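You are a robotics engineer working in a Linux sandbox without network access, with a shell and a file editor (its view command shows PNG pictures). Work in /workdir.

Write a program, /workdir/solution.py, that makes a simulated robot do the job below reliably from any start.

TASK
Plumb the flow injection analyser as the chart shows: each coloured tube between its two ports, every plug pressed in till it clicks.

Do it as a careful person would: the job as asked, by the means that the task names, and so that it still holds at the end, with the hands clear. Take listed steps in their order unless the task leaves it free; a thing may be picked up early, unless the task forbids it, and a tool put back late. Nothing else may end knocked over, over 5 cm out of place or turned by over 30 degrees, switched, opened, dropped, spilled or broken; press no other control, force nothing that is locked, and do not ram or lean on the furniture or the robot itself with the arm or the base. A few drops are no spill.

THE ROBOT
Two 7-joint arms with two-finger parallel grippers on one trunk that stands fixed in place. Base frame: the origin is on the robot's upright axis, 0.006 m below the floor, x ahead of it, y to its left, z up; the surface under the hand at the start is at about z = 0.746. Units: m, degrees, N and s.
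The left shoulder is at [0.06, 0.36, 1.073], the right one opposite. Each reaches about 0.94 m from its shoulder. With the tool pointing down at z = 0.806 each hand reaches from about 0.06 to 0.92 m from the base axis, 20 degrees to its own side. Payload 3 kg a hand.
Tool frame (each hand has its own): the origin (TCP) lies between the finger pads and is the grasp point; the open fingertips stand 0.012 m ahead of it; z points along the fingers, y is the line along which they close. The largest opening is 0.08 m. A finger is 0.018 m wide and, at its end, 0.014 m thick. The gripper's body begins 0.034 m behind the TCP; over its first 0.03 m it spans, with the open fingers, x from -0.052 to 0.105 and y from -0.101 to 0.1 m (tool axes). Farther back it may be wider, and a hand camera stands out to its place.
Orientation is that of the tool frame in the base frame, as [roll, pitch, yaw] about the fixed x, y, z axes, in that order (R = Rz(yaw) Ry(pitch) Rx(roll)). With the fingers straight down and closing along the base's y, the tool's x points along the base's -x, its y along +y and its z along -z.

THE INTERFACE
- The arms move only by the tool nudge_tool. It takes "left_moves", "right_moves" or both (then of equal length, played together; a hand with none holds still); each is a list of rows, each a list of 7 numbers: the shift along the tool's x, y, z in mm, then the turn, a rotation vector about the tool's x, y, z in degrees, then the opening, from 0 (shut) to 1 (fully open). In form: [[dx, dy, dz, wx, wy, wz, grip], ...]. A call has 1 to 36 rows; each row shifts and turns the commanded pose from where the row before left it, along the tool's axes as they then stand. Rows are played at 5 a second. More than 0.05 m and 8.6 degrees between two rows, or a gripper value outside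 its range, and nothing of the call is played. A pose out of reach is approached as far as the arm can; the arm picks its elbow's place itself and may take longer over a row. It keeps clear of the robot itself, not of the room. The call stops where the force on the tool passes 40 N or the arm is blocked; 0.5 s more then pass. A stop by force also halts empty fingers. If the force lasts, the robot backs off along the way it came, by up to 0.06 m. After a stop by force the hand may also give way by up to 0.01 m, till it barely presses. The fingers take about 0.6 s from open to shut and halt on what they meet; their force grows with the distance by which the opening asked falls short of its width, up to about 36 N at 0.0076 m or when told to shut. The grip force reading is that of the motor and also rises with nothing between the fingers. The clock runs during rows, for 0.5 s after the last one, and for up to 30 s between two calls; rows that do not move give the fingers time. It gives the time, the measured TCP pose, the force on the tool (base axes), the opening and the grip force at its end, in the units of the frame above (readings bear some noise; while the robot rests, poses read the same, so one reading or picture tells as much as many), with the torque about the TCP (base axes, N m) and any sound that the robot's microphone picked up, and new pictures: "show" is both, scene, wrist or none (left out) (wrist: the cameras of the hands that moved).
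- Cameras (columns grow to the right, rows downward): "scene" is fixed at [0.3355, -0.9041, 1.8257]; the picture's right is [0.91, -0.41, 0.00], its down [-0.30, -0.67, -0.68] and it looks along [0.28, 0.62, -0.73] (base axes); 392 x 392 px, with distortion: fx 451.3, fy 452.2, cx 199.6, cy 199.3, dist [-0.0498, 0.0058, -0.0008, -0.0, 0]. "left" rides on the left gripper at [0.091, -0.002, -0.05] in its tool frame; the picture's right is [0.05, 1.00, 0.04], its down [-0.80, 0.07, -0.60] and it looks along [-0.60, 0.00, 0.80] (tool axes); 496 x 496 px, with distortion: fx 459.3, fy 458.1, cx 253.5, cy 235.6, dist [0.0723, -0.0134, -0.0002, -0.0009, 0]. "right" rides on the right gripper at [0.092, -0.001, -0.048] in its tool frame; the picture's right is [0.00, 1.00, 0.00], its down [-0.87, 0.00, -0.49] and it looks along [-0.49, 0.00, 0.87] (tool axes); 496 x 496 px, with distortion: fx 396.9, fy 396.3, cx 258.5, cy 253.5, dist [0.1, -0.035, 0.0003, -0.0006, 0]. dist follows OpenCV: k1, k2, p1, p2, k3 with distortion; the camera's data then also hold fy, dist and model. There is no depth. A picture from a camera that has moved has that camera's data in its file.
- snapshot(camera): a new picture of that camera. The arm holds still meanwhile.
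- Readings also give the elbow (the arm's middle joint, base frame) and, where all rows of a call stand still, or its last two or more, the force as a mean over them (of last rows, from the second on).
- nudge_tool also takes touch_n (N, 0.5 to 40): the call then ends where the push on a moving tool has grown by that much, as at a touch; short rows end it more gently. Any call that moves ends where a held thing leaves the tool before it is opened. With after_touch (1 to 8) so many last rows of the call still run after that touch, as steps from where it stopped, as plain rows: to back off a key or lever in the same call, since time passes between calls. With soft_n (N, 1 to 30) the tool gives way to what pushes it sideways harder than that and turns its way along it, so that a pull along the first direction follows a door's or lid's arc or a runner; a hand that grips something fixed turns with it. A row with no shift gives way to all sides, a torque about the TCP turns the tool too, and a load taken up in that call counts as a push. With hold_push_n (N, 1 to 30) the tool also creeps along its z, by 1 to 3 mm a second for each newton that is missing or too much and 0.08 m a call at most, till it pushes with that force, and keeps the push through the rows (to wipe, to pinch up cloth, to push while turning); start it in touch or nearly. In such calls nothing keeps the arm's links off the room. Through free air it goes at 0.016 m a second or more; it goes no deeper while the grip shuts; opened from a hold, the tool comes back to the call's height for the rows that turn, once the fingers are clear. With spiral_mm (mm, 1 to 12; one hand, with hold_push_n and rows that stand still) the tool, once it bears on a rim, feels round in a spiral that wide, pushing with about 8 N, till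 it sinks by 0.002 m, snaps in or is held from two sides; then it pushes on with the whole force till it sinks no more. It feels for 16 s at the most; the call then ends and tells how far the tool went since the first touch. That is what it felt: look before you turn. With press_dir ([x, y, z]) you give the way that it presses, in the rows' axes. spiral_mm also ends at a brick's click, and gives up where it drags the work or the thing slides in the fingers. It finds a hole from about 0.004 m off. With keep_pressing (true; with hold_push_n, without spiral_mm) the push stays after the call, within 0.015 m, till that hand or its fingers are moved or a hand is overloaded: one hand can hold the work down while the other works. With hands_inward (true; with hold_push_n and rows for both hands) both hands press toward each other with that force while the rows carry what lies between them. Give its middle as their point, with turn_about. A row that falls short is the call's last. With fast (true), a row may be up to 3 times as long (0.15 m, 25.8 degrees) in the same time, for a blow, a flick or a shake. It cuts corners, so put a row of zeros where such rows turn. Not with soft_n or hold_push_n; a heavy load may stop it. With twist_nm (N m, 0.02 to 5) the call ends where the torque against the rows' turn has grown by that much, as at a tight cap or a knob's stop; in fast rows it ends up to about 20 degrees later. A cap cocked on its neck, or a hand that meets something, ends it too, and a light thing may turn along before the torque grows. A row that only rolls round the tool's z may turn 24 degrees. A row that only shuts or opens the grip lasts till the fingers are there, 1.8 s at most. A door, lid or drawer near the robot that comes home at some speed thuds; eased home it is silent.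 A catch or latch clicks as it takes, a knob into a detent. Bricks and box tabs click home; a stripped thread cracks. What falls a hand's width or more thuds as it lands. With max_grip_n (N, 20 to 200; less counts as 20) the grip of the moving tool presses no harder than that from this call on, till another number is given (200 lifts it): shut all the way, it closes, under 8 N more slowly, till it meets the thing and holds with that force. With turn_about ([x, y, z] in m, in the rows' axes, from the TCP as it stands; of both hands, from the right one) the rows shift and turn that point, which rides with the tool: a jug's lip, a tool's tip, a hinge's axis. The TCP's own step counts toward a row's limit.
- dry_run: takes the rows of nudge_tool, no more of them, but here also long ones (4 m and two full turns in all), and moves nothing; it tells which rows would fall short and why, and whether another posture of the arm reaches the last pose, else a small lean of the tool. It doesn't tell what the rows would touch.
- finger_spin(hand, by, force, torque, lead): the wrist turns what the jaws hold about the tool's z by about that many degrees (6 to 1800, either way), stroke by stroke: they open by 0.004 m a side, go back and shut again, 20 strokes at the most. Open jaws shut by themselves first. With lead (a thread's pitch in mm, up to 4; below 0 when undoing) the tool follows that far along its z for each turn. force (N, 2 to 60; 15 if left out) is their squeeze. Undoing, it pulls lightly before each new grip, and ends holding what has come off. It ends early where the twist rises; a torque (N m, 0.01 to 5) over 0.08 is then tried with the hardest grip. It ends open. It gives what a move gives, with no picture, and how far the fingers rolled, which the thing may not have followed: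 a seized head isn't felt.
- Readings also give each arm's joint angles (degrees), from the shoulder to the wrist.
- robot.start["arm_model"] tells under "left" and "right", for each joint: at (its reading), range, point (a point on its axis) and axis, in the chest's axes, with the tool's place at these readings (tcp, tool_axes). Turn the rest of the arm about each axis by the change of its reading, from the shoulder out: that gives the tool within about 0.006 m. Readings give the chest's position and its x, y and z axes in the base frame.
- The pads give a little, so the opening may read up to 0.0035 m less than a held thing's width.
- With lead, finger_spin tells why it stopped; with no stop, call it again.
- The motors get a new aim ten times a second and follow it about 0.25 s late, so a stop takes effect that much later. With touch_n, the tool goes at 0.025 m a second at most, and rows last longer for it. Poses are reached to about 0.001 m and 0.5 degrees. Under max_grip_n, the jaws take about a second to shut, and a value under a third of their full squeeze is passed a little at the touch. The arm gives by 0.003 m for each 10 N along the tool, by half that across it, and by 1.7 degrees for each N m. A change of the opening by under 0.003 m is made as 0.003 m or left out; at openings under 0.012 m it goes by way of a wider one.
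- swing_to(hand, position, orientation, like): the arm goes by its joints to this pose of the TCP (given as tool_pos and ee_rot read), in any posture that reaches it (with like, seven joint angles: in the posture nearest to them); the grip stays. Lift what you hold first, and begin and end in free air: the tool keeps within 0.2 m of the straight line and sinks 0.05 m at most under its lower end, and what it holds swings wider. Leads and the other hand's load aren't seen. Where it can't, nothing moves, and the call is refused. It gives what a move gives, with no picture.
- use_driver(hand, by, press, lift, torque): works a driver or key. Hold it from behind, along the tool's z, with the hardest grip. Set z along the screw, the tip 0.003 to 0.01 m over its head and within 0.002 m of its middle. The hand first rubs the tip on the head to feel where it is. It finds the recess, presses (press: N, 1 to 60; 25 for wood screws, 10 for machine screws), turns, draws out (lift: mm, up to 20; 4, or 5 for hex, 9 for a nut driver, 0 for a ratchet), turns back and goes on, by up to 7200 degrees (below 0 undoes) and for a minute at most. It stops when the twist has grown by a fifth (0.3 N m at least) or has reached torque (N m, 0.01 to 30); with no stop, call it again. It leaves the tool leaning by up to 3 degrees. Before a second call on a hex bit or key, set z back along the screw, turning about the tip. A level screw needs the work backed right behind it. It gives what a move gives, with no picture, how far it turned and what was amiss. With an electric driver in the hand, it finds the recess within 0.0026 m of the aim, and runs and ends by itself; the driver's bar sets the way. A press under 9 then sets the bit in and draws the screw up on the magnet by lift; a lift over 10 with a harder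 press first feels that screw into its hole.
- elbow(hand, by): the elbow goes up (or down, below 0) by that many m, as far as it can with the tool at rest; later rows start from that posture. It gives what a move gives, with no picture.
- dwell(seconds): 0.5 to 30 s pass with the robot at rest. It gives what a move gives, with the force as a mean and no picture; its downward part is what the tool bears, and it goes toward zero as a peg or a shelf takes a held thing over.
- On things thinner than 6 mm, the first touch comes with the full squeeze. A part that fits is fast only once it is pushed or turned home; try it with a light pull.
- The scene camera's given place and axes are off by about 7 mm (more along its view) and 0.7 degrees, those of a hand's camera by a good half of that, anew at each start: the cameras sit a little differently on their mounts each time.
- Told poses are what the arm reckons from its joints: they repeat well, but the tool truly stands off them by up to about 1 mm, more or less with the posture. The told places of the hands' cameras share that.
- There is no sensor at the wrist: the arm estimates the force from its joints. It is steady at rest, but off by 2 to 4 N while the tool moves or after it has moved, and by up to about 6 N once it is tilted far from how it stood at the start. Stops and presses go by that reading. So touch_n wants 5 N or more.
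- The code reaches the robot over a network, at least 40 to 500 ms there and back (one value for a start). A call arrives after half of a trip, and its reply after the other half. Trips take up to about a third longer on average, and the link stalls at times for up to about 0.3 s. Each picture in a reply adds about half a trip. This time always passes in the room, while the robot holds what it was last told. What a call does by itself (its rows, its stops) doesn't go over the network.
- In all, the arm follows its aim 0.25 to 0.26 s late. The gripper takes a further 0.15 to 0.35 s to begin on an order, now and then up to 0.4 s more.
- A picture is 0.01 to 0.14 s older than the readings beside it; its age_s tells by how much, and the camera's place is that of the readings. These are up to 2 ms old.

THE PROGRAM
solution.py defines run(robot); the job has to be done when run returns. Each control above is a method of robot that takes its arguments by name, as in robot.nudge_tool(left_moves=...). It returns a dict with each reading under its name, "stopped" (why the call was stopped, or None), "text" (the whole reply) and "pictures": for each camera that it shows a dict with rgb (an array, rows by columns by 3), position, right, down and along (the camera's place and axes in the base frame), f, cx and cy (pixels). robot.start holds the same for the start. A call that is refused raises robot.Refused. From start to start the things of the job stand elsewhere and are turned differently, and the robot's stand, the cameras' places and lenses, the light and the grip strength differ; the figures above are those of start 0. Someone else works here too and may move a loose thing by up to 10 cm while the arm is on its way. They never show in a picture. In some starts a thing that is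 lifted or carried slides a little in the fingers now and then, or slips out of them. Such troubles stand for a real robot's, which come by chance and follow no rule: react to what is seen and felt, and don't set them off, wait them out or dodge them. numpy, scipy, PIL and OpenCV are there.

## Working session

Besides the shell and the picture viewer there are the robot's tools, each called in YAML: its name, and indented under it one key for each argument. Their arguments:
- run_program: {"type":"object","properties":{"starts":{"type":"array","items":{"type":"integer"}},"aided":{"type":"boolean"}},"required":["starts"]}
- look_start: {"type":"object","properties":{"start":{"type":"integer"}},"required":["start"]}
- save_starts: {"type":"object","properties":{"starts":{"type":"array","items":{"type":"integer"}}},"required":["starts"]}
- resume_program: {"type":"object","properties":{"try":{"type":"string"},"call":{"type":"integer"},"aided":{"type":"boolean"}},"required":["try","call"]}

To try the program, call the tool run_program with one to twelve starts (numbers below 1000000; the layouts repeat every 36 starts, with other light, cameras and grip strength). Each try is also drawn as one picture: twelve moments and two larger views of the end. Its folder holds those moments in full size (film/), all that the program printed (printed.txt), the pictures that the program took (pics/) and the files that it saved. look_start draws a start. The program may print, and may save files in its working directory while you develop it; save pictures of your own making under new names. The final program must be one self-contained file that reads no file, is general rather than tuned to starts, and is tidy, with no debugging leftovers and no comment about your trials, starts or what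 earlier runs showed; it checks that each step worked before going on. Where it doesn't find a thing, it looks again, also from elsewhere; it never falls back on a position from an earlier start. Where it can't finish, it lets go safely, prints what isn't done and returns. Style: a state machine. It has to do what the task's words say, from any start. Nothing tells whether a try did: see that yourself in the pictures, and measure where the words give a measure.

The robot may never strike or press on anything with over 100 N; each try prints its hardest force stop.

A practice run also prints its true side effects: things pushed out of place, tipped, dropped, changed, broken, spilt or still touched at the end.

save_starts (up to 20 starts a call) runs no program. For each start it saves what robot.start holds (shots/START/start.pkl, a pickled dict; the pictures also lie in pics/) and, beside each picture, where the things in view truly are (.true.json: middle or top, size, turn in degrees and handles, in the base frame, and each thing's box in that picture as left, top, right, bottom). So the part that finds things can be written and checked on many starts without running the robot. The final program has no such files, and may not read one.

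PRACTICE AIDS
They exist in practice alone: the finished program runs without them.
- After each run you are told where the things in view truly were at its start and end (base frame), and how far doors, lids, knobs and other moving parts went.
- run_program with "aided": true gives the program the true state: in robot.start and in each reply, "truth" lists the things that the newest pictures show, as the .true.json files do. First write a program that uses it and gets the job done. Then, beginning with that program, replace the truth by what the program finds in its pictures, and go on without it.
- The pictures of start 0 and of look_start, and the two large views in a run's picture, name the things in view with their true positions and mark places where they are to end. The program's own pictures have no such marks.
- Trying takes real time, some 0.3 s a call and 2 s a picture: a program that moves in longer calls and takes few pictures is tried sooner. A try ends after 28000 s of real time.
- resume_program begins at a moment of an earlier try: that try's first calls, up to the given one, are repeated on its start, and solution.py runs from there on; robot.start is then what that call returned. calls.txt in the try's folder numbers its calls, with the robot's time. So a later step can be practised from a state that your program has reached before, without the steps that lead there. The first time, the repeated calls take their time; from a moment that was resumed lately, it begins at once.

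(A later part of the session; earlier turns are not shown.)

```bash
cd /workdir && cat src/d_plug.py; cat t_emp.py
```

```text
# ---------------------------------------------------------------- plugs

# A plug's frame sits in the middle of its body, with z toward the tip.
BODY_RADIUS, BODY_HALF = 0.00675, 0.011
TIP_RADIUS, TIP_LENGTH = 0.0021, 0.009

Fit = namedtuple("Fit", "plug score scores")
SURE = 0.42  # the score from which a fit is believed
BACK_TO_FRONT = -0.25  # the way_round from which a fit is taken to be reversed
UNSEEN = 0.25  # the score of a mark that a fit has moved out of sight
LYING, NEARBY, SWUNG = (0.0005, 0.0015, 0.0015, 3, 8), (0.003, 0.003, 0.003, 15, 15), (0.005, 0.005, 0.004, 8, 8)
WORK_AREA = np.array([(0.2, -0.75), (0.97, 0.75)])


def outline_marks():
    """Marks on a plug's outline: place along it, radius, angle round it, and which end (0: a side)."""
    tip = BODY_HALF + TIP_LENGTH
    marks = [(t, BODY_RADIUS, a, 0) for t in np.linspace(-0.85, 0.85, 8) * BODY_HALF for a in (0, 180)]
    marks += [(end * (BODY_HALF - 0.0001), BODY_RADIUS - 0.0002, a, end)
              for end in (-1, 1) for a in (20, 36, 50, 63, 117, 130, 144, 160)]
    marks += [(tip - t, TIP_RADIUS, a, 0) for t in (0.0015, 0.003, 0.006) for a in (0, 180)]
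    marks += [(tip - 0.0002, TIP_RADIUS - 0.0004, a, 1) for a in (35, 70, 90, 110, 145)]
    return np.array(marks).T


MARKS = outline_marks()
ON_TIP = MARKS[1] <= TIP_RADIUS
FRONT_RIM, REAR_RIM = (MARKS[3] == 1) & ~ON_TIP, MARKS[3] == -1


class Witness:
    """Judges by one view how well a plug of one colour fits at given poses."""

    def __init__(self, view, palette, colour, scale):
        self.view, self.scale, self.black = view, scale, colour == "black"
        self.rgb = rgb = cv2.GaussianBlur(view.rgb.astype(np.float32), (0, 0), 0.7)
        like = palette.likeness(rgb, colour, np.median(rgb))
        self.image = np.dstack([like, np.log(rgb + 12.0)])

    def blobs(self, distance):
        """A picture that is bright where there is a patch of the colour as thick as a plug this far away."""
        size = BODY_RADIUS * self.view.focal[0] / distance
        like = self.image[..., 0]
        return cv2.GaussianBlur(like, (0, 0), 0.7 * size) - cv2.GaussianBlur(like, (0, 0), 2.2 * size)

    def standing(self, place):
        """How much of the colour shows, up to 1, where a plug would stand in the port at about this place."""
        across = np.outer(np.linspace(-0.012, 0.012, 13), unit(np.cross(UP, self.view.eye.p - place)))
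        body = np.array([place + across + height * UP for height in (0.004, 0.008, 0.012, 0.016)])
        return float(ndimage.uniform_filter1d(self.view.sample(body, self.image)[..., 0].mean(0), 5).max())

    def outline(self, middles, axes, marks=MARKS):
        """For each pose, the marks' places and their outward directions across the line of sight."""
        along, radius, angle, end = marks[:, :, None]
        axes = axes[:, None]
        cores = middles[:, None] + axes * along * self.scale
        sight = unit(cores - self.view.eye.p)
        facing = (sight * axes).sum(-1, keepdims=True)
        side, away, ahead = unit(np.cross(axes, sight)), unit(sight - facing * axes), unit(axes - facing * sight)
        cos, sin = np.cos(np.radians(angle)), np.sin(np.radians(angle)) * end
        places = cores + radius * self.scale * (cos * side - sin * np.sign(facing) * away)
        return places, unit(cos * (np.abs(facing) + 0.05) * side + sin * ahead)

    def weights(self, middle, axis):
        """Which marks can be judged: those in the picture and neither behind a hand nor behind the plug."""
        places, outward = (part[0] for part in self.outline(middle[None], axis[None]))
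        eye, face = self.view.eye.p, middle + BODY_HALF * self.scale * axis
        seen = self.view.shows(places, 3.0)
        if (face - eye) @ axis > 0:
            on_face = eye + (places - eye) * ((face - eye) @ axis / ((places - eye) @ axis))[:, None]
            seen &= ~ON_TIP | (norm(on_face - face) > BODY_RADIUS * self.scale + 0.001)
        for body in self.view.bodies:
            seen &= ~body.hides(eye, places - 0.001 * outward)
            if self.black:
                seen &= ON_TIP | ~body.hides(eye, eye + 1.5 * (places + 0.001 * outward - eye), PADS)
        return seen.astype(float)

    def across(self, places, outward, blur, rim=0.0, on_tip=ON_TIP):
        """The likeness inside and outside each mark, and how brightness and tint change across it."""
        blur = max(blur, 1.3 * norm(places[0, 0] - self.view.eye.p) / self.view.focal[0])
        inner, outer = (self.view.sample(places + outward * np.where(on_tip, way * min(blur, 0.0016), by)[:, None],
                                         self.image) for way, by in ((-1, -blur - rim), (1, blur)))
        change = outer[..., 1:] - inner[..., 1:]
        contrast = change.mean(-1)
        return inner, outer, contrast, 2 * norm(change - contrast[..., None])

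    def on_body(self, inner, outer, contrast, tint):
        if self.black:
            return np.tanh((np.maximum(contrast, -0.5 * contrast) + tint) / 0.35) * (0.3 + 0.7 * inner[..., 0])
        return inner[..., 0] - outer[..., 0]

    def near_rim(self, middles, axes, face, blur, rim=0.0):
        """The scores of a face's marks if that face is so glossy that the colour ends at its near rim."""
        places, inward = self.outline(middles, axes, MARKS[:, face] * np.c_[[1, 1, -1, 1]])
        return self.on_body(*self.across(places, -inward, blur, rim, ON_TIP[face]))

    def judge(self, middles, axes, blur):
        """For each pose and mark, how much the picture changes across the outline as it should."""
        inner, outer, contrast, tint = self.across(*self.outline(middles, axes), blur)
        tip = (1 - inner[..., 0]) * np.maximum(np.tanh(np.abs(contrast) / 0.35), outer[..., 0])
        if self.black:
            light = inner[..., 1:].mean(-1)
            paler = np.clip((light - light[:, ~ON_TIP].mean(1, keepdims=True) - 0.15) / 0.45, 0, 1)
            tip = paler * np.tanh(np.abs(contrast) / 0.25) * 1.3 - 0.3
        return np.where(ON_TIP, tip, self.on_body(inner, outer, contrast, tint))

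    def tail(self, plug):
        """How well a thin line of the colour shows, up to 1, that leaves the rear of a plug at this pose."""
        boot = plug.backed(BODY_HALF * self.scale + 0.004).p
        strip = level_grid((0.004, 0.019), (-0.0035, 0.004), 0.0, 0.0035)
        fan = np.array([strip.reshape(-1, 3) @ turn(UP, angle) for angle in range(-72, 73, 4)])
        seen = self.view.sample(Pose(boot, frame(boot - self.view.eye.p, -plug.R[:, 2])).out(fan), self.image)
        seen = seen.reshape(len(fan), *strip.shape[:2], -1)
        marked = -seen[..., 1:].mean(-1) / 0.3 if self.black else seen[..., 0]
        ridge = np.clip(marked[..., 1] - marked[..., ::2].max(-1), 0, seen[..., 1, 0])
        return float(ridge.mean(1).max())

    def screened(self, place):
        """Whether a part of the robot could pass for the plug at this place."""
        ray = self.view.eye.p + np.outer(np.arange(0.06, 0.9, 0.005), unit(place - self.view.eye.p))
        return self.black and any(body.clearance(np.pad(ray, ((0, 0), (0, 1)))) < 0 for body in self.view.bodies)

    def pixels(self, plug):
        return self.view.project(self.outline(plug.p[None], plug.R[None, :, 2])[0][0])

    def edges(self, plug, reach):
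        """For each mark, the picture's edge within `reach` pixels: its place, its normal and its weight."""
        places, outward = (part[0] for part in self.outline(plug.p[None], plug.R[None, :, 2]))
        pixels = self.view.project(places)
        normals = unit(self.view.project(places + 0.0005 * outward) - pixels)
        offsets = np.arange(-60, 61) / 10
        lines = np.clip(pixels[:, None] + offsets[:, None] * normals[:, None], -10, 2000).astype(np.float32)
        profiles = cv2.remap(self.rgb, lines[..., 0], lines[..., 1], cv2.INTER_CUBIC, borderMode=cv2.BORDER_REPLICATE)
        slopes = norm(ndimage.gaussian_filter1d(profiles, 3, axis=1, order=1)) * 10
        crests = slopes * (slopes == ndimage.maximum_filter1d(slopes, 9, axis=1))
        crests = crests / (crests + 8) * np.exp(-(offsets / reach) ** 2)
        weights = crests.max(1) * self.weights(plug.p, plug.R[:, 2])
        return pixels + offsets[crests.argmax(1), None] * normals, normals, weights


class GlossWitness(Witness):
    """For a black plug seen from behind, supposing that its rear face mirrors a light."""

    def judge(self, middles, axes, blur):
        scores = super().judge(middles, axes, blur)
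        scores[:, REAR_RIM] = self.near_rim(middles, axes, REAR_RIM, min(blur, 0.0012))
        return scores


class PortWitness(Witness):
    """For a plug over its port; where a tube of one of the `others` colours crosses its outline, it says nothing."""

    def __init__(self, view, palette, colour, scale, others):
        super().__init__(view, palette, colour, scale)
        like = self.image[..., 0]
        likest = np.max([like, *(palette.likeness(self.rgb, other, 1.0) for other in others)], axis=0)
        self.veil = ndimage.maximum_filter(likest - like, 5)

    def weights(self, middle, axis):
        places = self.outline(middle[None], axis[None])[0]
        return super().weights(middle, axis) * (self.view.sample(places, self.veil)[0] < 0.4)


class AirWitness(Witness):
    """For a hanging plug, whose front face may mirror the floor."""

    def on_body(self, inner, outer, contrast, tint):
        if self.black:
            return super().on_body(inner, outer, contrast, tint)
        edge = np.tanh((np.maximum(contrast, -0.5 * contrast) + tint) / 0.35)
        return 0.7 * inner[..., 0] + 0.3 * edge * np.tanh(4 * inner[..., 0]) - 1.1 * outer[..., 0]

    def judge(self, middles, axes, blur):
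        if self.black:
            return super().judge(middles, axes, blur)
        inner, outer, contrast, tint = self.across(*self.outline(middles, axes), blur, 0.0005)
        tip = (1 - inner[..., 0]) * np.maximum(np.tanh((np.abs(contrast) + tint) / 0.25), 0.8 * outer[..., 0])
        scores = np.where(ON_TIP, tip, self.on_body(inner, outer, contrast, tint))
        mirrored = self.near_rim(middles, axes, FRONT_RIM, blur, 0.0005)
        scores[:, FRONT_RIM] = np.maximum(scores[:, FRONT_RIM], 0.9 * mirrored)
        return scores


def way_round(witnesses, plug):
    """Near 1 if these views show the tube at the plug's rear, near -1 if they show it at the other end."""
    return np.mean([witness.tail(plug) - witness.tail(plug.turned(EX, 180)) for witness in witnesses])


def fit_plug(witnesses, guess, spread, seeds=1):
    """The plug's pose that suits the views best, searched round a guess.

    `spread` tells how unsure the guess is: along its x, y and z, and in its lean toward x and y.
    Where the views disagree a little, as the arms do, the first one is trusted.
    """
    rng = np.random.default_rng(0)
    spread = np.array([*spread[:3], *np.radians(spread[3:]), 0.0007])
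    grain = np.array([1, 1, 1, 1 / BODY_HALF, 1 / BODY_HALF, 1]) / spread
    sights = [guess.p - witness.view.eye.p for witness in witnesses]
    slacks = unit(np.cross(sights[0], sights))
    expected = max(sum(witness.weights(guess.p, guess.R[:, 2]).sum() for witness in witnesses), 15.0)

    def poses(u):
        by = np.atleast_2d(u) * spread
        return guess.out(by[:, :3]), unit(np.column_stack([by[:, 3:5], np.ones(len(by))])) @ guess.R.T, by[:, 5:]

    def judge(u, about, blur):
        (middle,), (axis,), _ = poses(about)
        middles, axes, loose = poses(u)
        weights = [witness.weights(middle, axis) for witness in witnesses]
        sums = np.array([witness.judge(middles + loose * slack, axes, blur) @ weight
                         for witness, slack, weight in zip(witnesses, slacks, weights)])
        counts = np.sum(weights, axis=1)
        hidden = max(expected - counts.sum(), 0.0)
        doubt = (0.004 * u * u + np.maximum(np.abs(u) - 3.5, 0) ** 2).sum(-1)
        return (sums.sum(0) + UNSEEN * hidden) / (counts.sum() + hidden) - doubt, sums / np.maximum(counts, 10)[:, None]

    def refine(mean):
        cover = np.diag(np.minimum(0.003 * grain, 1.0) ** 2)
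        for blur in np.geomspace(0.003, 0.0001, 16):
            u = rng.multivariate_normal(mean, cover, 160)
            best = u[np.argsort(judge(u, mean, blur)[0])[-20:]]
            cover = 0.3 * cover + 0.8 * (best - mean).T @ (best - mean) / len(best)
            mean = best.mean(0)
        (score,), scores = judge(mean, mean, 0.0008)
        (middle,), (axis,), _ = poses(mean)
        return Fit(Pose(middle, frame(axis, guess.R[:, 0])), float(score), scores[:, 0])

    starts = [np.zeros(6)]
    if seeds > 1:
        u = rng.normal(size=(1500 * seeds, 6)) * [1, 1, 1, 0.6, 0.6, 0]
        u = u[np.argsort(-judge(u, starts[0], 0.004)[0])]
        while len(starts) < seeds and len(u):
            starts.append(u[0])
            u = u[norm((u - u[0]) / grain) > 0.01]
    return max(map(refine, starts), key=lambda fit: fit.score)


def sharpen(witnesses, plug, slack):
    """Sets a roughly fitted plug on the pictures' edges; the later views may be off by about `slack`."""
    def posed(x):
        return Pose(plug.out(0.002 * x[:3]), frame(plug.R @ [0.1 * x[3], 0.1 * x[4], 1.0], plug.R[:, 0]))

    def misses(x):
        out = [x]
        for later, witness, (pixels, normals, weights) in zip(range(len(edges)), witnesses, edges):
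            seen = witness.pixels(posed(x).shifted(slack * x[5:8] * bool(later)))
            out.append((((seen - pixels) * normals).sum(1) + 0.2 * x[8 + later]) * weights / 0.4)
        return np.concatenate(out)

    x = np.zeros(8 + len(witnesses))
    for reach in (4.0, 2.5, 1.5):
        edges = [witness.edges(posed(x), reach) for witness in witnesses]
        x = least_squares(misses, x, loss="cauchy", f_scale=reach / 1.5, max_nfev=20).x
    return posed(x)


def locate(witnesses, guess, spreads, slack):
    """Fits a plug closely round a guess; if that fits badly, farther round it."""
    fit = fit_plug(witnesses, guess, spreads[0])
    if fit.score < 0.6:
        fit = max(fit, fit_plug(witnesses, guess, spreads[1], 4), key=lambda other: other.score + 0.14 * (other is fit))
    return fit._replace(plug=sharpen(witnesses, fit.plug, slack))


def find_lying(witness, panel, screens, decoys):
    """The plugs of the witness's colour that lie on the table or on the panel, the surest first.

    Places behind the screens and near the decoys are passed over.
    """
    view, scale = witness.view, witness.scale
    spots = peaks(witness.blobs(view.eye.p[2] - panel.table), 0.18, 11)
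    if not len(spots):
        return []
    low, high = (view.onto(spots[:, ::-1], z + BODY_RADIUS * scale) for z in (panel.table, panel.z))
    places = np.where(panel.covers(high)[:, None], high, low)
    usable = np.all((places[:, :2] > WORK_AREA[0]) & (places[:, :2] < WORK_AREA[1]), axis=1)
    usable &= cdist(places, np.reshape(decoys, (-1, 3))).min(1, initial=1.0) > 0.05
    for body in (*view.bodies, *screens):
        usable &= ~body.hides(view.eye.p, places)
    shifts = level_grid((-0.008, 0.009), (-0.008, 0.009), 0.0, 0.002).reshape(-1, 3)
    shifts, axes = map(np.array, zip(*itertools.product(shifts, map(heading, range(0, 360, 12)))))
    guesses = []
    for place in places[usable]:
        scores = witness.judge(place + shifts, axes, 0.002).mean(1)
        guesses.append((scores.max(), place + shifts[scores.argmax()], axes[scores.argmax()]))
    found = []
    for _, place, axis in sorted(guesses, key=lambda guess: -guess[0])[:5]:
        fit = max((fit_plug([witness], Pose(place, frame(way * axis, UP)), LYING) for way in (1, -1)),
                  key=lambda fit: fit.score + 0.005 * len(trace_tube(witness, fit.plug, 0.05)))
        tube = len(trace_tube(witness, fit.plug, 0.1))
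        if fit.score > SURE and tube > 1 and all(norm(fit.plug.p - known.plug.p) > 0.01 for known in found):
            found.append(fit._replace(score=fit.score + 0.015 * tube))
    found.sort(key=lambda fit: -fit.score)
    return [fit for fit in found if norm(fit.plug.p - found[0].plug.p) < 0.23 and fit.score > found[0].score - 0.3][:2]


def find_hanging(witnesses, holder, hang):
    """The plug, lying any way, that these views show in the air under the holder's fingers; or None.

    One with a tube at its rear is preferred, one that points down, and one that is low, as far as the tube can hang.
    """
    rng = np.random.default_rng(0)
    layers = [level_grid((-0.12, 0.12), (-0.12, 0.12), z, 0.004) for z in np.arange(-0.27, -0.03, 0.004)]
    grid = holder + np.array(layers)
    flat = grid.reshape(len(grid), -1, 3)
    likely = np.min([witness.view.sample(flat, witness.blobs(norm(holder - 0.16 * UP - witness.view.eye.p)))
                     * witness.view.shows(flat) for witness in witnesses], axis=0).reshape(grid.shape[:3])
    likely *= norm(grid - holder) > 0.06

    def in_the_open(place):
        return (all(witness.view.shows(place, 25) for witness in witnesses)
                and not all(witness.screened(place) for witness in witnesses))

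    def merit(fit):
        drop = min(holder[2] - fit.plug.p[2], hang)
        return fit.score + 0.5 * way_round(witnesses, fit.plug) + 3 * drop - 0.06 * fit.plug.R[2, 2]

    guesses = []
    spots = [spot for spot in map(tuple, peaks(likely, 0.1, 5)) if in_the_open(grid[spot])]
    for spot in sorted(spots, key=lambda spot: -likely[spot])[:20]:
        places, axes = grid[spot] + 0.003 * rng.normal(size=(2500, 3)), unit(rng.normal(size=(2500, 3)) - 0.5 * UP)
        scores = sum(witness.judge(places, axes, 0.0025).mean(1) for witness in witnesses)
        guesses.append((scores.max(), places[scores.argmax()], axes[scores.argmax()]))
    fits = [fit_plug(witnesses, Pose(place, frame(way * axis, EX)), NEARBY)
            for _, place, axis in sorted(guesses, key=lambda guess: -guess[0])[:4] for way in (1, -1)]
    fits = [fit for fit in fits if fit.score > SURE and norm(fit.plug.p - holder) > 0.05 and in_the_open(fit.plug.p)]
    return max(fits, key=merit, default=None)


def find_crossing(witnesses, port, plug):
    """The level direction in which to push away a tube that these views show between port and plug; or None."""
    disc = level_grid((-0.009, 0.01), (-0.009, 0.01), 0.0, 0.001)
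    heights = np.arange(0.0015, max(plug.p[2] - BODY_HALF - port[2], 0.005), 0.001)
    space = port + disc[norm(disc) < BODY_RADIUS + 0.002] + np.outer(heights, UP)[:, None]
    filled = np.ones(space.shape[:2], bool)
    for witness in witnesses:
        held = cv2.convexHull(np.int32(witness.pixels(plug)[~ON_TIP].round()))
        beside = cv2.fillConvexPoly(witness.image[..., 0].copy(), held, 0)
        filled &= (witness.view.sample(space, beside) > 0.5) & witness.view.shows(space)
    if filled.sum() < 15:
        return None
    offsets = (space[filled] - port)[:, :2]
    across = np.linalg.eigh(np.cov(offsets.T))[1][:, 0]
    return bearing(across * np.copysign(1, across @ offsets.mean(0)))


def trace_tube(witness, plug, length):
    """Poses along the lying tube from this plug on, 5 mm apart, as far as it shows."""
    place, way = plug.backed(BODY_HALF + 0.006).p, bearing(-plug.R[:, 2])
    lowest = plug.p[2] - BODY_RADIUS + 0.0018
    ahead = np.array([0.003, 0.006, 0.009, 0.012])[:, None]
    poses = []
    while 0.005 * len(poses) < length:
        ways = way + np.arange(-36, 37, 3)
        lines = place + ahead * np.array([heading(way) for way in ways])[:, None]
        seen = witness.view.sample(lines, witness.image)[..., 0].mean(1)
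        seen -= seen.min()
        if seen.max() < 0.1 or not witness.view.shows(lines).all():
            break
        way = np.average(ways, weights=seen ** 4)
        place = place + 0.005 * heading(way) - UP * min(0.0007, place[2] - lowest)
        poses.append(Pose(place, frame(-heading(way), UP)))
    return poses


exec(open('off.py').read())
from multiprocessing import Pool
cv2.setNumThreads(1)
def cover(w,place):
    side=unit(np.cross(UP,w.view.eye.p-place))
    pts=place+np.array([[a*side+h*UP for a in(-.004,-.002,0,.002,.004)] for h in(.004,.008,.012,.016)])
    return float(w.view.sample(pts,w.image)[...,0].mean())
OFF=np.array(eval(os.environ.get("OFF","0,0,0")))
def one(run):
    out=[]
    V=sorted(int(f[-8:-4]) for f in glob.glob(run+'/v[0-9]*.pkl'))
    for m in re.finditer(r'== \S+ inspect after call (\d+)',open(run+'/log.txt').read()):
        n=int(m[1])
        if '036' in run or '035_start47' in run: continue
        st=U(f'{run}/s{n:04d}.pkl')[0];p=st['panel']
        vs=[U(f'{run}/v{k:04d}.pkl') for k in [x for x in V if x>n][:4]]
        if len(vs)<4: continue
        for c,ports in st['links'].items():
            ws=[Witness(v,st['palettes'][v.hand],c,p.scale) for v in vs]
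            for q in ports:
                out.append((run[5:],c,q,q in st['progress'].get(c,()),[round(w.standing(p.port(q)+OFF),2) for w in ws],sum(sight_port(v,p.port(q),p.scale,.008,.65) is not None for v in vs)))
    return out
rows=sum(Pool(2).map(one,sorted(sum((glob.glob(f'runs/{r}_*') for r in sys.argv[1:]),[]))),[])
S=[r for r in rows if r[3]];print(len(S),Counter(r[5] for r in S))
for r in sorted(S,key=lambda r:max(r[4]))[:8]: print(r)
print('free');[print(r) for r in rows if not r[3]]
```

```bash
cd /workdir && cat off.py; cat src/b_panel.py; ls runs/040_start1160; cat runs/040_start1160/printed.txt; sed -n 650,770p runs/040_start1160/calls.txt | cut -c1-220
```

```text
import glob,pickle,time,re,os,sys
MODS=sorted(f for f in glob.glob('/workdir/src/[a-y]_*.py'))
for _f in MODS: exec(compile(open(_f).read(),_f,'exec'))
from PIL import Image
np.set_printoptions(precision=4,suppress=True,linewidth=200)
S7=[0,1,2,3,5,6,7,9,15,16,20,22]
def L(f): return pickle.load(open(f,'rb'))
def load7(s):
    pv,fx,tz=L(f'v/cal{s}.pkl')
    fs=sorted(glob.glob(f'runs/007_start{s}/*.pkl'))
    V=[View(L(f),h,fx[h]) for f in fs for h in [f.split('_')[-1][:-4]] if h in fx]
    return V,Panel(pv),tz
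def save(im,f='v/a.png'): Image.fromarray(np.clip(im,0,255).astype(np.uint8)).save(f)
def rect(v,pose,xr,yr,res,grid=0.02):
    g=pose.out(level_grid(xr,yr,0,res)); im=np.ascontiguousarray(v.sample(g)*v.shows(g)[...,None]).astype(np.uint8)
    if grid:
        ov=im.copy()
        for t in np.arange(np.ceil(yr[0]/grid)*grid,yr[1],grid):
            u=int(round((t-yr[0])/res)); cv2.line(ov,(u,0),(u,9999),(0,255,255),1); cv2.putText(im,f'{t*1000:.0f}',(u,10),0,0.35,(255,0,0))
        for t in np.arange(np.ceil(xr[0]/grid)*grid,xr[1],grid):
            u=int(round((t-xr[0])/res)); cv2.line(ov,(0,u),(9999,u),(0,255,255),1); cv2.putText(im,f'{t*1000:.0f}',(0,u),0,0.35,(255,0,0))
        im=cv2.addWeighted(im,.8,ov,.2,0)
    return im
def tile(ims,cols):
    ims=[np.dstack([i]*3) if i.ndim==2 else i for i in ims]
    ims=ims+[ims[0]*0]*(-len(ims)%cols)
    return np.vstack([np.hstack(ims[i:i+cols]) for i in range(0,len(ims),cols)])
def tool_of(st,h): return Pose(np.array(st[h+'_tool_pos']),Rotation.from_euler('xyz',st[h+'_ee_rot'],degrees=True).as_matrix())

def draw(w,plug,size=360,half=None,others=(),dots=True):
    v=w.view; c=v.project(plug.p+plug.R[:,2]*.004); half=half or max(12,0.026*v.focal[0]/norm(plug.p-v.eye.p))
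    k=size/2/half; M=np.array([[k,0,size/2-k*c[0]],[0,k,size/2-k*c[1]]])
    im=cv2.warpAffine(v.rgb,M,(size,size),flags=cv2.INTER_CUBIC)
    if not dots: return im
    for q,col in [(o,(255,255,0)) for o in others]+[(plug,None)]:
        P=w.outline(q.p[None],q.R[None,:,2])[0][0]; wt=w.weights(q.p,q.R[:,2])
        for u,x in zip(v.project(P)*k+M[:,2],wt): cv2.circle(im,tuple(np.clip(u,-999,999).round().astype(int).tolist()),1 if col else 2,col or ((0,255,0) if x else (255,0,255)),-1)
    return im
def label(im,t):
    for i,l in enumerate(t.split('\n')):
        cv2.putText(im,l,(3,12+13*i),0,0.42,(0,0,0),3);cv2.putText(im,l,(3,12+13*i),0,0.42,(255,255,255),1)
    return im
class _U(pickle.Unpickler):
    def persistent_load(self,n): return None if n=='_robot' else globals()[n]
def U(f): return _U(open(f,'rb')).load()
def state_of(run): return U(sorted(glob.glob(run+'/s[0-9]*.pkl'))[-1])[0]
def witnesses(run,rec,st):
    ws=[]
    for n,eye in rec['views']:
        v=U(f'{run}/v{n:04d}.pkl'); v.eye=eye; ws.append((AirWitness if rec['kind'] in('hang','swung') else Witness)(v,st['palettes'][v.hand],rec['colour'],st['panel'].scale))
    return ws
def moves(run):
    f=open(run+'/moves.pkl','rb');out=[]
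    while True:
        try: out.append(_U(f).load())
        except EOFError: return out
if os.environ.get('ONE'):
    def relocate(ws,g):
        r=fit_plug(ws[:1],g,SWUNG,4);return r._replace(plug=sharpen(ws[:1],r.plug,0))
# ---------------------------------------------------------------- the analyser

# Ports as (column, row): PUMP is column 0, and row 0 is at the back.
PORTS = [(c, r) for c in range(5) for r in range(3) if (c, r) != (3, 2)]
PORT_PITCH = np.array([0.05, 0.07])
RING_RADIUS, BORE_RADIUS = 0.009, 0.0025
TABLE_GUESS = 0.74
PANEL_HALF, PANEL_HEIGHT = np.array([0.085, 0.18]), 0.046
PRINT_HALF, PRINT_STEP = PANEL_HALF - 0.0065, 0.002  # the lettered part of the top, and the grid that it is kept on


class Panel:
    """The analyser's top. Its frame sits on the middle port, x to the back, y to PUMP."""

    def __init__(self, values):
        self.values = np.array(values, float)
        self.yaw = float(values[3])
        self.pose = Pose(self.values[:3], turn(UP, self.yaw))
        self.pitch = self.values[4:6]
        self.scale = float(self.pitch[1] / PORT_PITCH[1])
        self.z = float(values[2])
        self.table = self.z - PANEL_HEIGHT * self.scale

    def port(self, port):
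        return self.pose.out([(1 - port[1]) * self.pitch[0], (2 - port[0]) * self.pitch[1], 0.0])

    def covers(self, points):
        return np.all(np.abs(self.pose.into(points)[..., :2]) < PANEL_HALF * self.scale, axis=-1)


def ring_match(view, grid, step, scale):
    """How much each point of a level grid looks like the middle of a port."""
    half = int(round(0.0112 / step))
    radius = np.hypot(*np.mgrid[-half:half + 1, -half:half + 1]) * step / scale
    ring = 0.2 * np.tanh((radius - RING_RADIUS) / 0.0007) + 0.22 * np.tanh((radius - BORE_RADIUS) / 0.0007)
    grey = np.pad(view.sample(grid).mean(-1), half, mode="edge")
    return cv2.matchTemplate(grey, ring.astype(np.float32), cv2.TM_CCOEFF_NORMED)


def find_rings(view, grid, scale):
    """The places on this level grid, of 1 mm steps, at which a ring shows."""
    return [grid[i, j] for i, j in peaks(ring_match(view, grid, 0.001, scale) * view.shows(grid, 8), 0.68, 15)]


def fit_pattern(marks, pitch, slack):
    """Lays the pattern of ports over these marks in a level plane; None if it doesn't fit."""
    if len(marks) < len(PORTS) - 1:
        return None
    tree = cKDTree(marks)
    cells = np.array([[1 - r, 2 - c, 0] for c, r in PORTS]) * [*pitch, 0]
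    best, best_score = None, len(PORTS) - 2.0
    for a, b in itertools.permutations(marks, 2):
        yaw = wrap(bearing(b - a) - 90.0)
        scale = norm(b - a) / (3 * pitch[1])
        if not 0.8 < scale < 1.12 or abs(yaw) > 80:
            continue
        turned = cells @ turn(UP, yaw).T * scale
        origins = a - turned
        scores = np.clip(1 - (tree.query(origins[:, None] + turned)[0] / slack) ** 2, 0, 1).sum(1)
        if scores.max() > best_score:
            best, best_score = Panel([*origins[scores.argmax()], yaw, *pitch * scale]), scores.max()
    return best


def find_panel(views, z):
    """The analyser's top, from the rings that show at about this height; or None."""
    grid = level_grid((0.35, 0.95), (-0.45, 0.5), z, 0.001)
    return fit_pattern([ring for view in views for ring in find_rings(view, grid, 0.95)], PORT_PITCH, 0.012)


def sight_port(view, place, scale, reach=0.004, floor=0.85):
    """The middle of the ring that shows near this place, or None."""
    step = 0.0004
    if not view.shows(place + 0.011 * np.array([EX, -EX, EY, -EY])).all():
        return None
    span = (-reach - 0.012, reach + 0.012)
    grid = place + level_grid(span, span, 0.0, step)
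    score = ring_match(view, grid, step, scale)
    i, j = np.unravel_index(np.argmax(score * (norm(grid - place) < reach)), score.shape)
    if score[i, j] < floor or score[i, j] < score[i - 1:i + 2, j - 1:j + 2].max(initial=2.0 * (i * j == 0)):
        return None
    shift = [(a - c) / (2 * min(a - 2 * b + c, -1e-9)) for a, b, c in (score[i - 1:i + 2, j], score[i, j - 1:j + 2])]
    return grid[i, j] + step * np.array([*shift, 0.0])


def printing(view, pose, half):
    """The letters, lines and rings that this view shows on a level rectangle."""
    grid = pose.out(level_grid((-half[0], half[0]), (-half[1], half[1]), 0.0, PRINT_STEP / 2))
    light = np.log(view.sample(grid).max(-1) + 10)
    marks = cv2.GaussianBlur(light, (0, 0), 1.5) - cv2.GaussianBlur(light, (0, 0), 5)
    return (np.clip(marks, -0.12, 0.12) * view.shows(grid))[::2, ::2]


def recognise(view, panel, known):
    """The panel roughly as it now stands, judged by its known printing; the same one unless it has moved far."""
    field, reach = 0.3, 0.12
    seen, half = printing(view, panel.pose, (field, field)), PRINT_HALF * panel.scale + reach
    best, best_score = panel, 0.2 * np.sum(known ** 2)
    for angle in range(-44, 45, 2):
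        spin, shape = turn(UP, angle)[:2, :2], tuple((2 * half / PRINT_STEP).astype(int))
        turned = ndimage.affine_transform(seen, spin, (field - spin @ half) / PRINT_STEP, shape, order=1)
        _, score, _, (j, i) = cv2.minMaxLoc(cv2.matchTemplate(turned, known, cv2.TM_CCORR))
        if score > best_score:
            middle = panel.pose.turned(UP, angle).out([i * PRINT_STEP - reach, j * PRINT_STEP - reach, 0.0])
            best, best_score = Panel([*middle, panel.yaw + angle, *panel.pitch]), score
    return best if max(norm(best.port(port) - panel.port(port)) for port in PORTS) > 0.012 else panel


def track(view, panel, ports):
    """The panel after a small slide, judged by these free ports; the same one unless it has clearly moved."""
    grid = panel.pose.out(level_grid((-0.17, 0.17), (-0.26, 0.26), 0.0, 0.001))
    rings = [sight_port(view, ring, panel.scale) for ring in find_rings(view, grid, panel.scale)]
    rings = np.reshape([ring for ring in rings if ring is not None], (-1, 3))
    places = np.reshape([panel.port(port) for port in ports], (-1, 3))

    def matches(shift):
        return np.nonzero(cdist(rings, places + shift) < 0.009)

    shifts = [np.zeros(3)] + [ring - place for ring in rings for place in places if norm(ring - place) < 0.02]
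    seen, known = matches(max(shifts, key=lambda shift: len(matches(shift)[0]) - norm(shift) / 0.02))
    now, was = rings[seen], places[known]
    if norm(now - was).max(initial=0.0) < 0.0015:
        return panel
    a, b = was - was.mean(0), now - now.mean(0)
    turned = np.degrees(np.cross(a, b)[:, 2].sum() / (np.sum(a * a) + 0.02 ** 2))
    middle = now.mean(0) + turn(UP, turned) @ (panel.pose.p - was.mean(0))
    return Panel([*middle, panel.yaw + turned, *panel.pitch])


def anchor(view, panel, ports):
    """Shifts a view so that the first of these ports that it shows lies where it belongs; False if none shows."""
    for port in ports:
        sighted = sight_port(view, panel.port(port), panel.scale, RING_RADIUS)
        if sighted is not None:
            view.eye = view.eye.shifted(panel.port(port) - sighted)
            return True
    return False


def calibrate(views, panel):
    """Solves for the panel and both cameras' mounts together from all sighted ports.

    Gives the panel, the mounts' corrections and the mean miss in pixels.
    """
    sightings = []
    for view in views:
        seen = {port: sight_port(view, panel.port(port), panel.scale, 0.018, 0.75) for port in PORTS}
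        seen = {port: view.project(place) for port, place in seen.items() if place is not None}
        if seen:
            sightings.append((view, list(seen), np.array(list(seen.values()))))
    spread = np.tile([0.003, 0.003, 0.008, 0.006, 0.006, 0.006], 2)

    def unpack(x):
        return Panel(x[:6]), dict(zip(HANDS, (x[6:18] * spread).reshape(2, 6)))

    def misses(x):
        guess, fixes = unpack(x)
        out = []
        for (view, ports, pixels), slack in zip(sightings, x[18:].reshape(-1, 3)):
            view.correct(fixes[view.hand])
            places = np.array([guess.port(port) for port in ports]) + slack * 0.0003
            out.append((view.project(places) - pixels).ravel())
        return np.concatenate(out)

    start = np.concatenate([panel.values, np.zeros(12 + 3 * len(sightings))])
    x = least_squares(lambda x: np.concatenate([misses(x) / 0.15, x[6:]]), start,
                      loss="soft_l1", f_scale=2.5, x_scale="jac", max_nfev=40).x
    return (*unpack(x), float(np.abs(misses(x)).mean()))


calls.txt
film
film.png
pics
printed.txt
solution.py
orange, bring_first: stopped in row 4 (left hand): the held thing left the tool; the commanded pose is now the measured one
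orange, rise: the hand is caught
all tubes are plumbed
650 1254.1 s dwell
651 1255.7 s nudge_tool
652 1258.2 s nudge_tool
653 1263.7 s nudge_tool
654 1265.2 s swing_to
655 1265.7 s snapshot
656 1268.8 s nudge_tool
657 1272.4 s nudge_tool
658 1272.8 s snapshot
659 1275.0 s nudge_tool
660 1276.6 s nudge_tool
661 1278.1 s nudge_tool
662 1280.3 s nudge_tool
663 1283.2 s nudge_tool
664 1285.9 s nudge_tool
665 1288.7 s nudge_tool
666 1289.1 s snapshot
667 1291.8 s nudge_tool
668 1293.7 s nudge_tool
669 1294.2 s snapshot
670 1294.8 s snapshot
671 1296.8 s nudge_tool
672 1297.3 s snapshot
673 1299.2 s nudge_tool
674 1301.5 s nudge_tool
675 1302.6 s nudge_tool
676 1303.7 s nudge_tool
677 1304.9 s nudge_tool
678 1306.0 s nudge_tool
679 1307.2 s nudge_tool
680 1308.3 s nudge_tool
681 1309.4 s nudge_tool
682 1310.5 s nudge_tool
683 1311.9 s nudge_tool
684 1313.2 s nudge_tool
685 1314.5 s nudge_tool
686 1315.9 s nudge_tool
687 1317.2 s nudge_tool
688 1318.5 s nudge_tool
689 1319.8 s nudge_tool
690 1321.2 s nudge_tool
691 1323.1 s nudge_tool
692 1324.7 s nudge_tool
693 1326.2 s nudge_tool
694 1327.7 s nudge_tool
695 1333.2 s nudge_tool
696 1335.0 s nudge_tool
697 1338.1 s nudge_tool
698 1339.8 s swing_to
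699 1341.0 s swing_to
700 1341.4 s snapshot
701 1345.4 s nudge_tool
702 1345.8 s snapshot
703 1349.4 s nudge_tool
704 1351.1 s swing_to
705 1351.6 s snapshot
706 1355.7 s nudge_tool
707 1356.1 s snapshot
708 1360.7 s nudge_tool
709 1361.1 s snapshot
710 1366.5 s nudge_tool
711 1368.7 s nudge_tool
712 1371.6 s nudge_tool
713 1372.0 s snapshot
714 1375.1 s nudge_tool
715 1377.5 s nudge_tool
716 1378.7 s nudge_tool
717 1380.2 s nudge_tool
718 1381.7 s nudge_tool
719 1384.5 s nudge_tool
720 1386.7 s nudge_tool
721 1388.2 s swing_to
722 1389.3 s swing_to
723 1394.7 s nudge_tool
724 1395.1 s snapshot
725 1398.0 s nudge_tool
726 1401.6 s nudge_tool
727 1402.0 s snapshot
728 1404.2 s nudge_tool
729 1405.7 s nudge_tool
730 1407.2 s nudge_tool
731 1409.4 s nudge_tool
732 1416.0 s nudge_tool
733 1417.6 s swing_to
734 1419.3 s nudge_tool
735 1419.8 s snapshot
736 1422.3 s nudge_tool
737 1423.8 s swing_to
738 1425.0 s swing_to
739 1425.5 s snapshot
740 1429.3 s nudge_tool
741 1431.8 s nudge_tool
742 1432.3 s snapshot
743 1434.7 s nudge_tool
744 1435.1 s snapshot
745 1438.3 s nudge_tool
746 1439.9 s nudge_tool
747 1442.8 s nudge_tool
748 1445.3 s nudge_tool
749 1448.1 s nudge_tool
750 1448.5 s snapshot
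751 1451.2 s nudge_tool
752 1453.1 s nudge_tool
753 1453.5 s snapshot
754 1454.2 s snapshot
755 1456.2 s nudge_tool
756 1456.6 s snapshot
757 1458.5 s nudge_tool
758 1461.1 s nudge_tool
759 1462.2 s nudge_tool
760 1463.4 s nudge_tool
761 1464.5 s nudge_tool
762 1465.6 s nudge_tool
763 1466.7 s nudge_tool
764 1467.9 s nudge_tool
765 1469.0 s nudge_tool
766 1470.4 s nudge_tool
767 1471.7 s nudge_tool
768 1473.1 s nudge_tool
769 1474.4 s nudge_tool
770 1475.8 s nudge_tool
```

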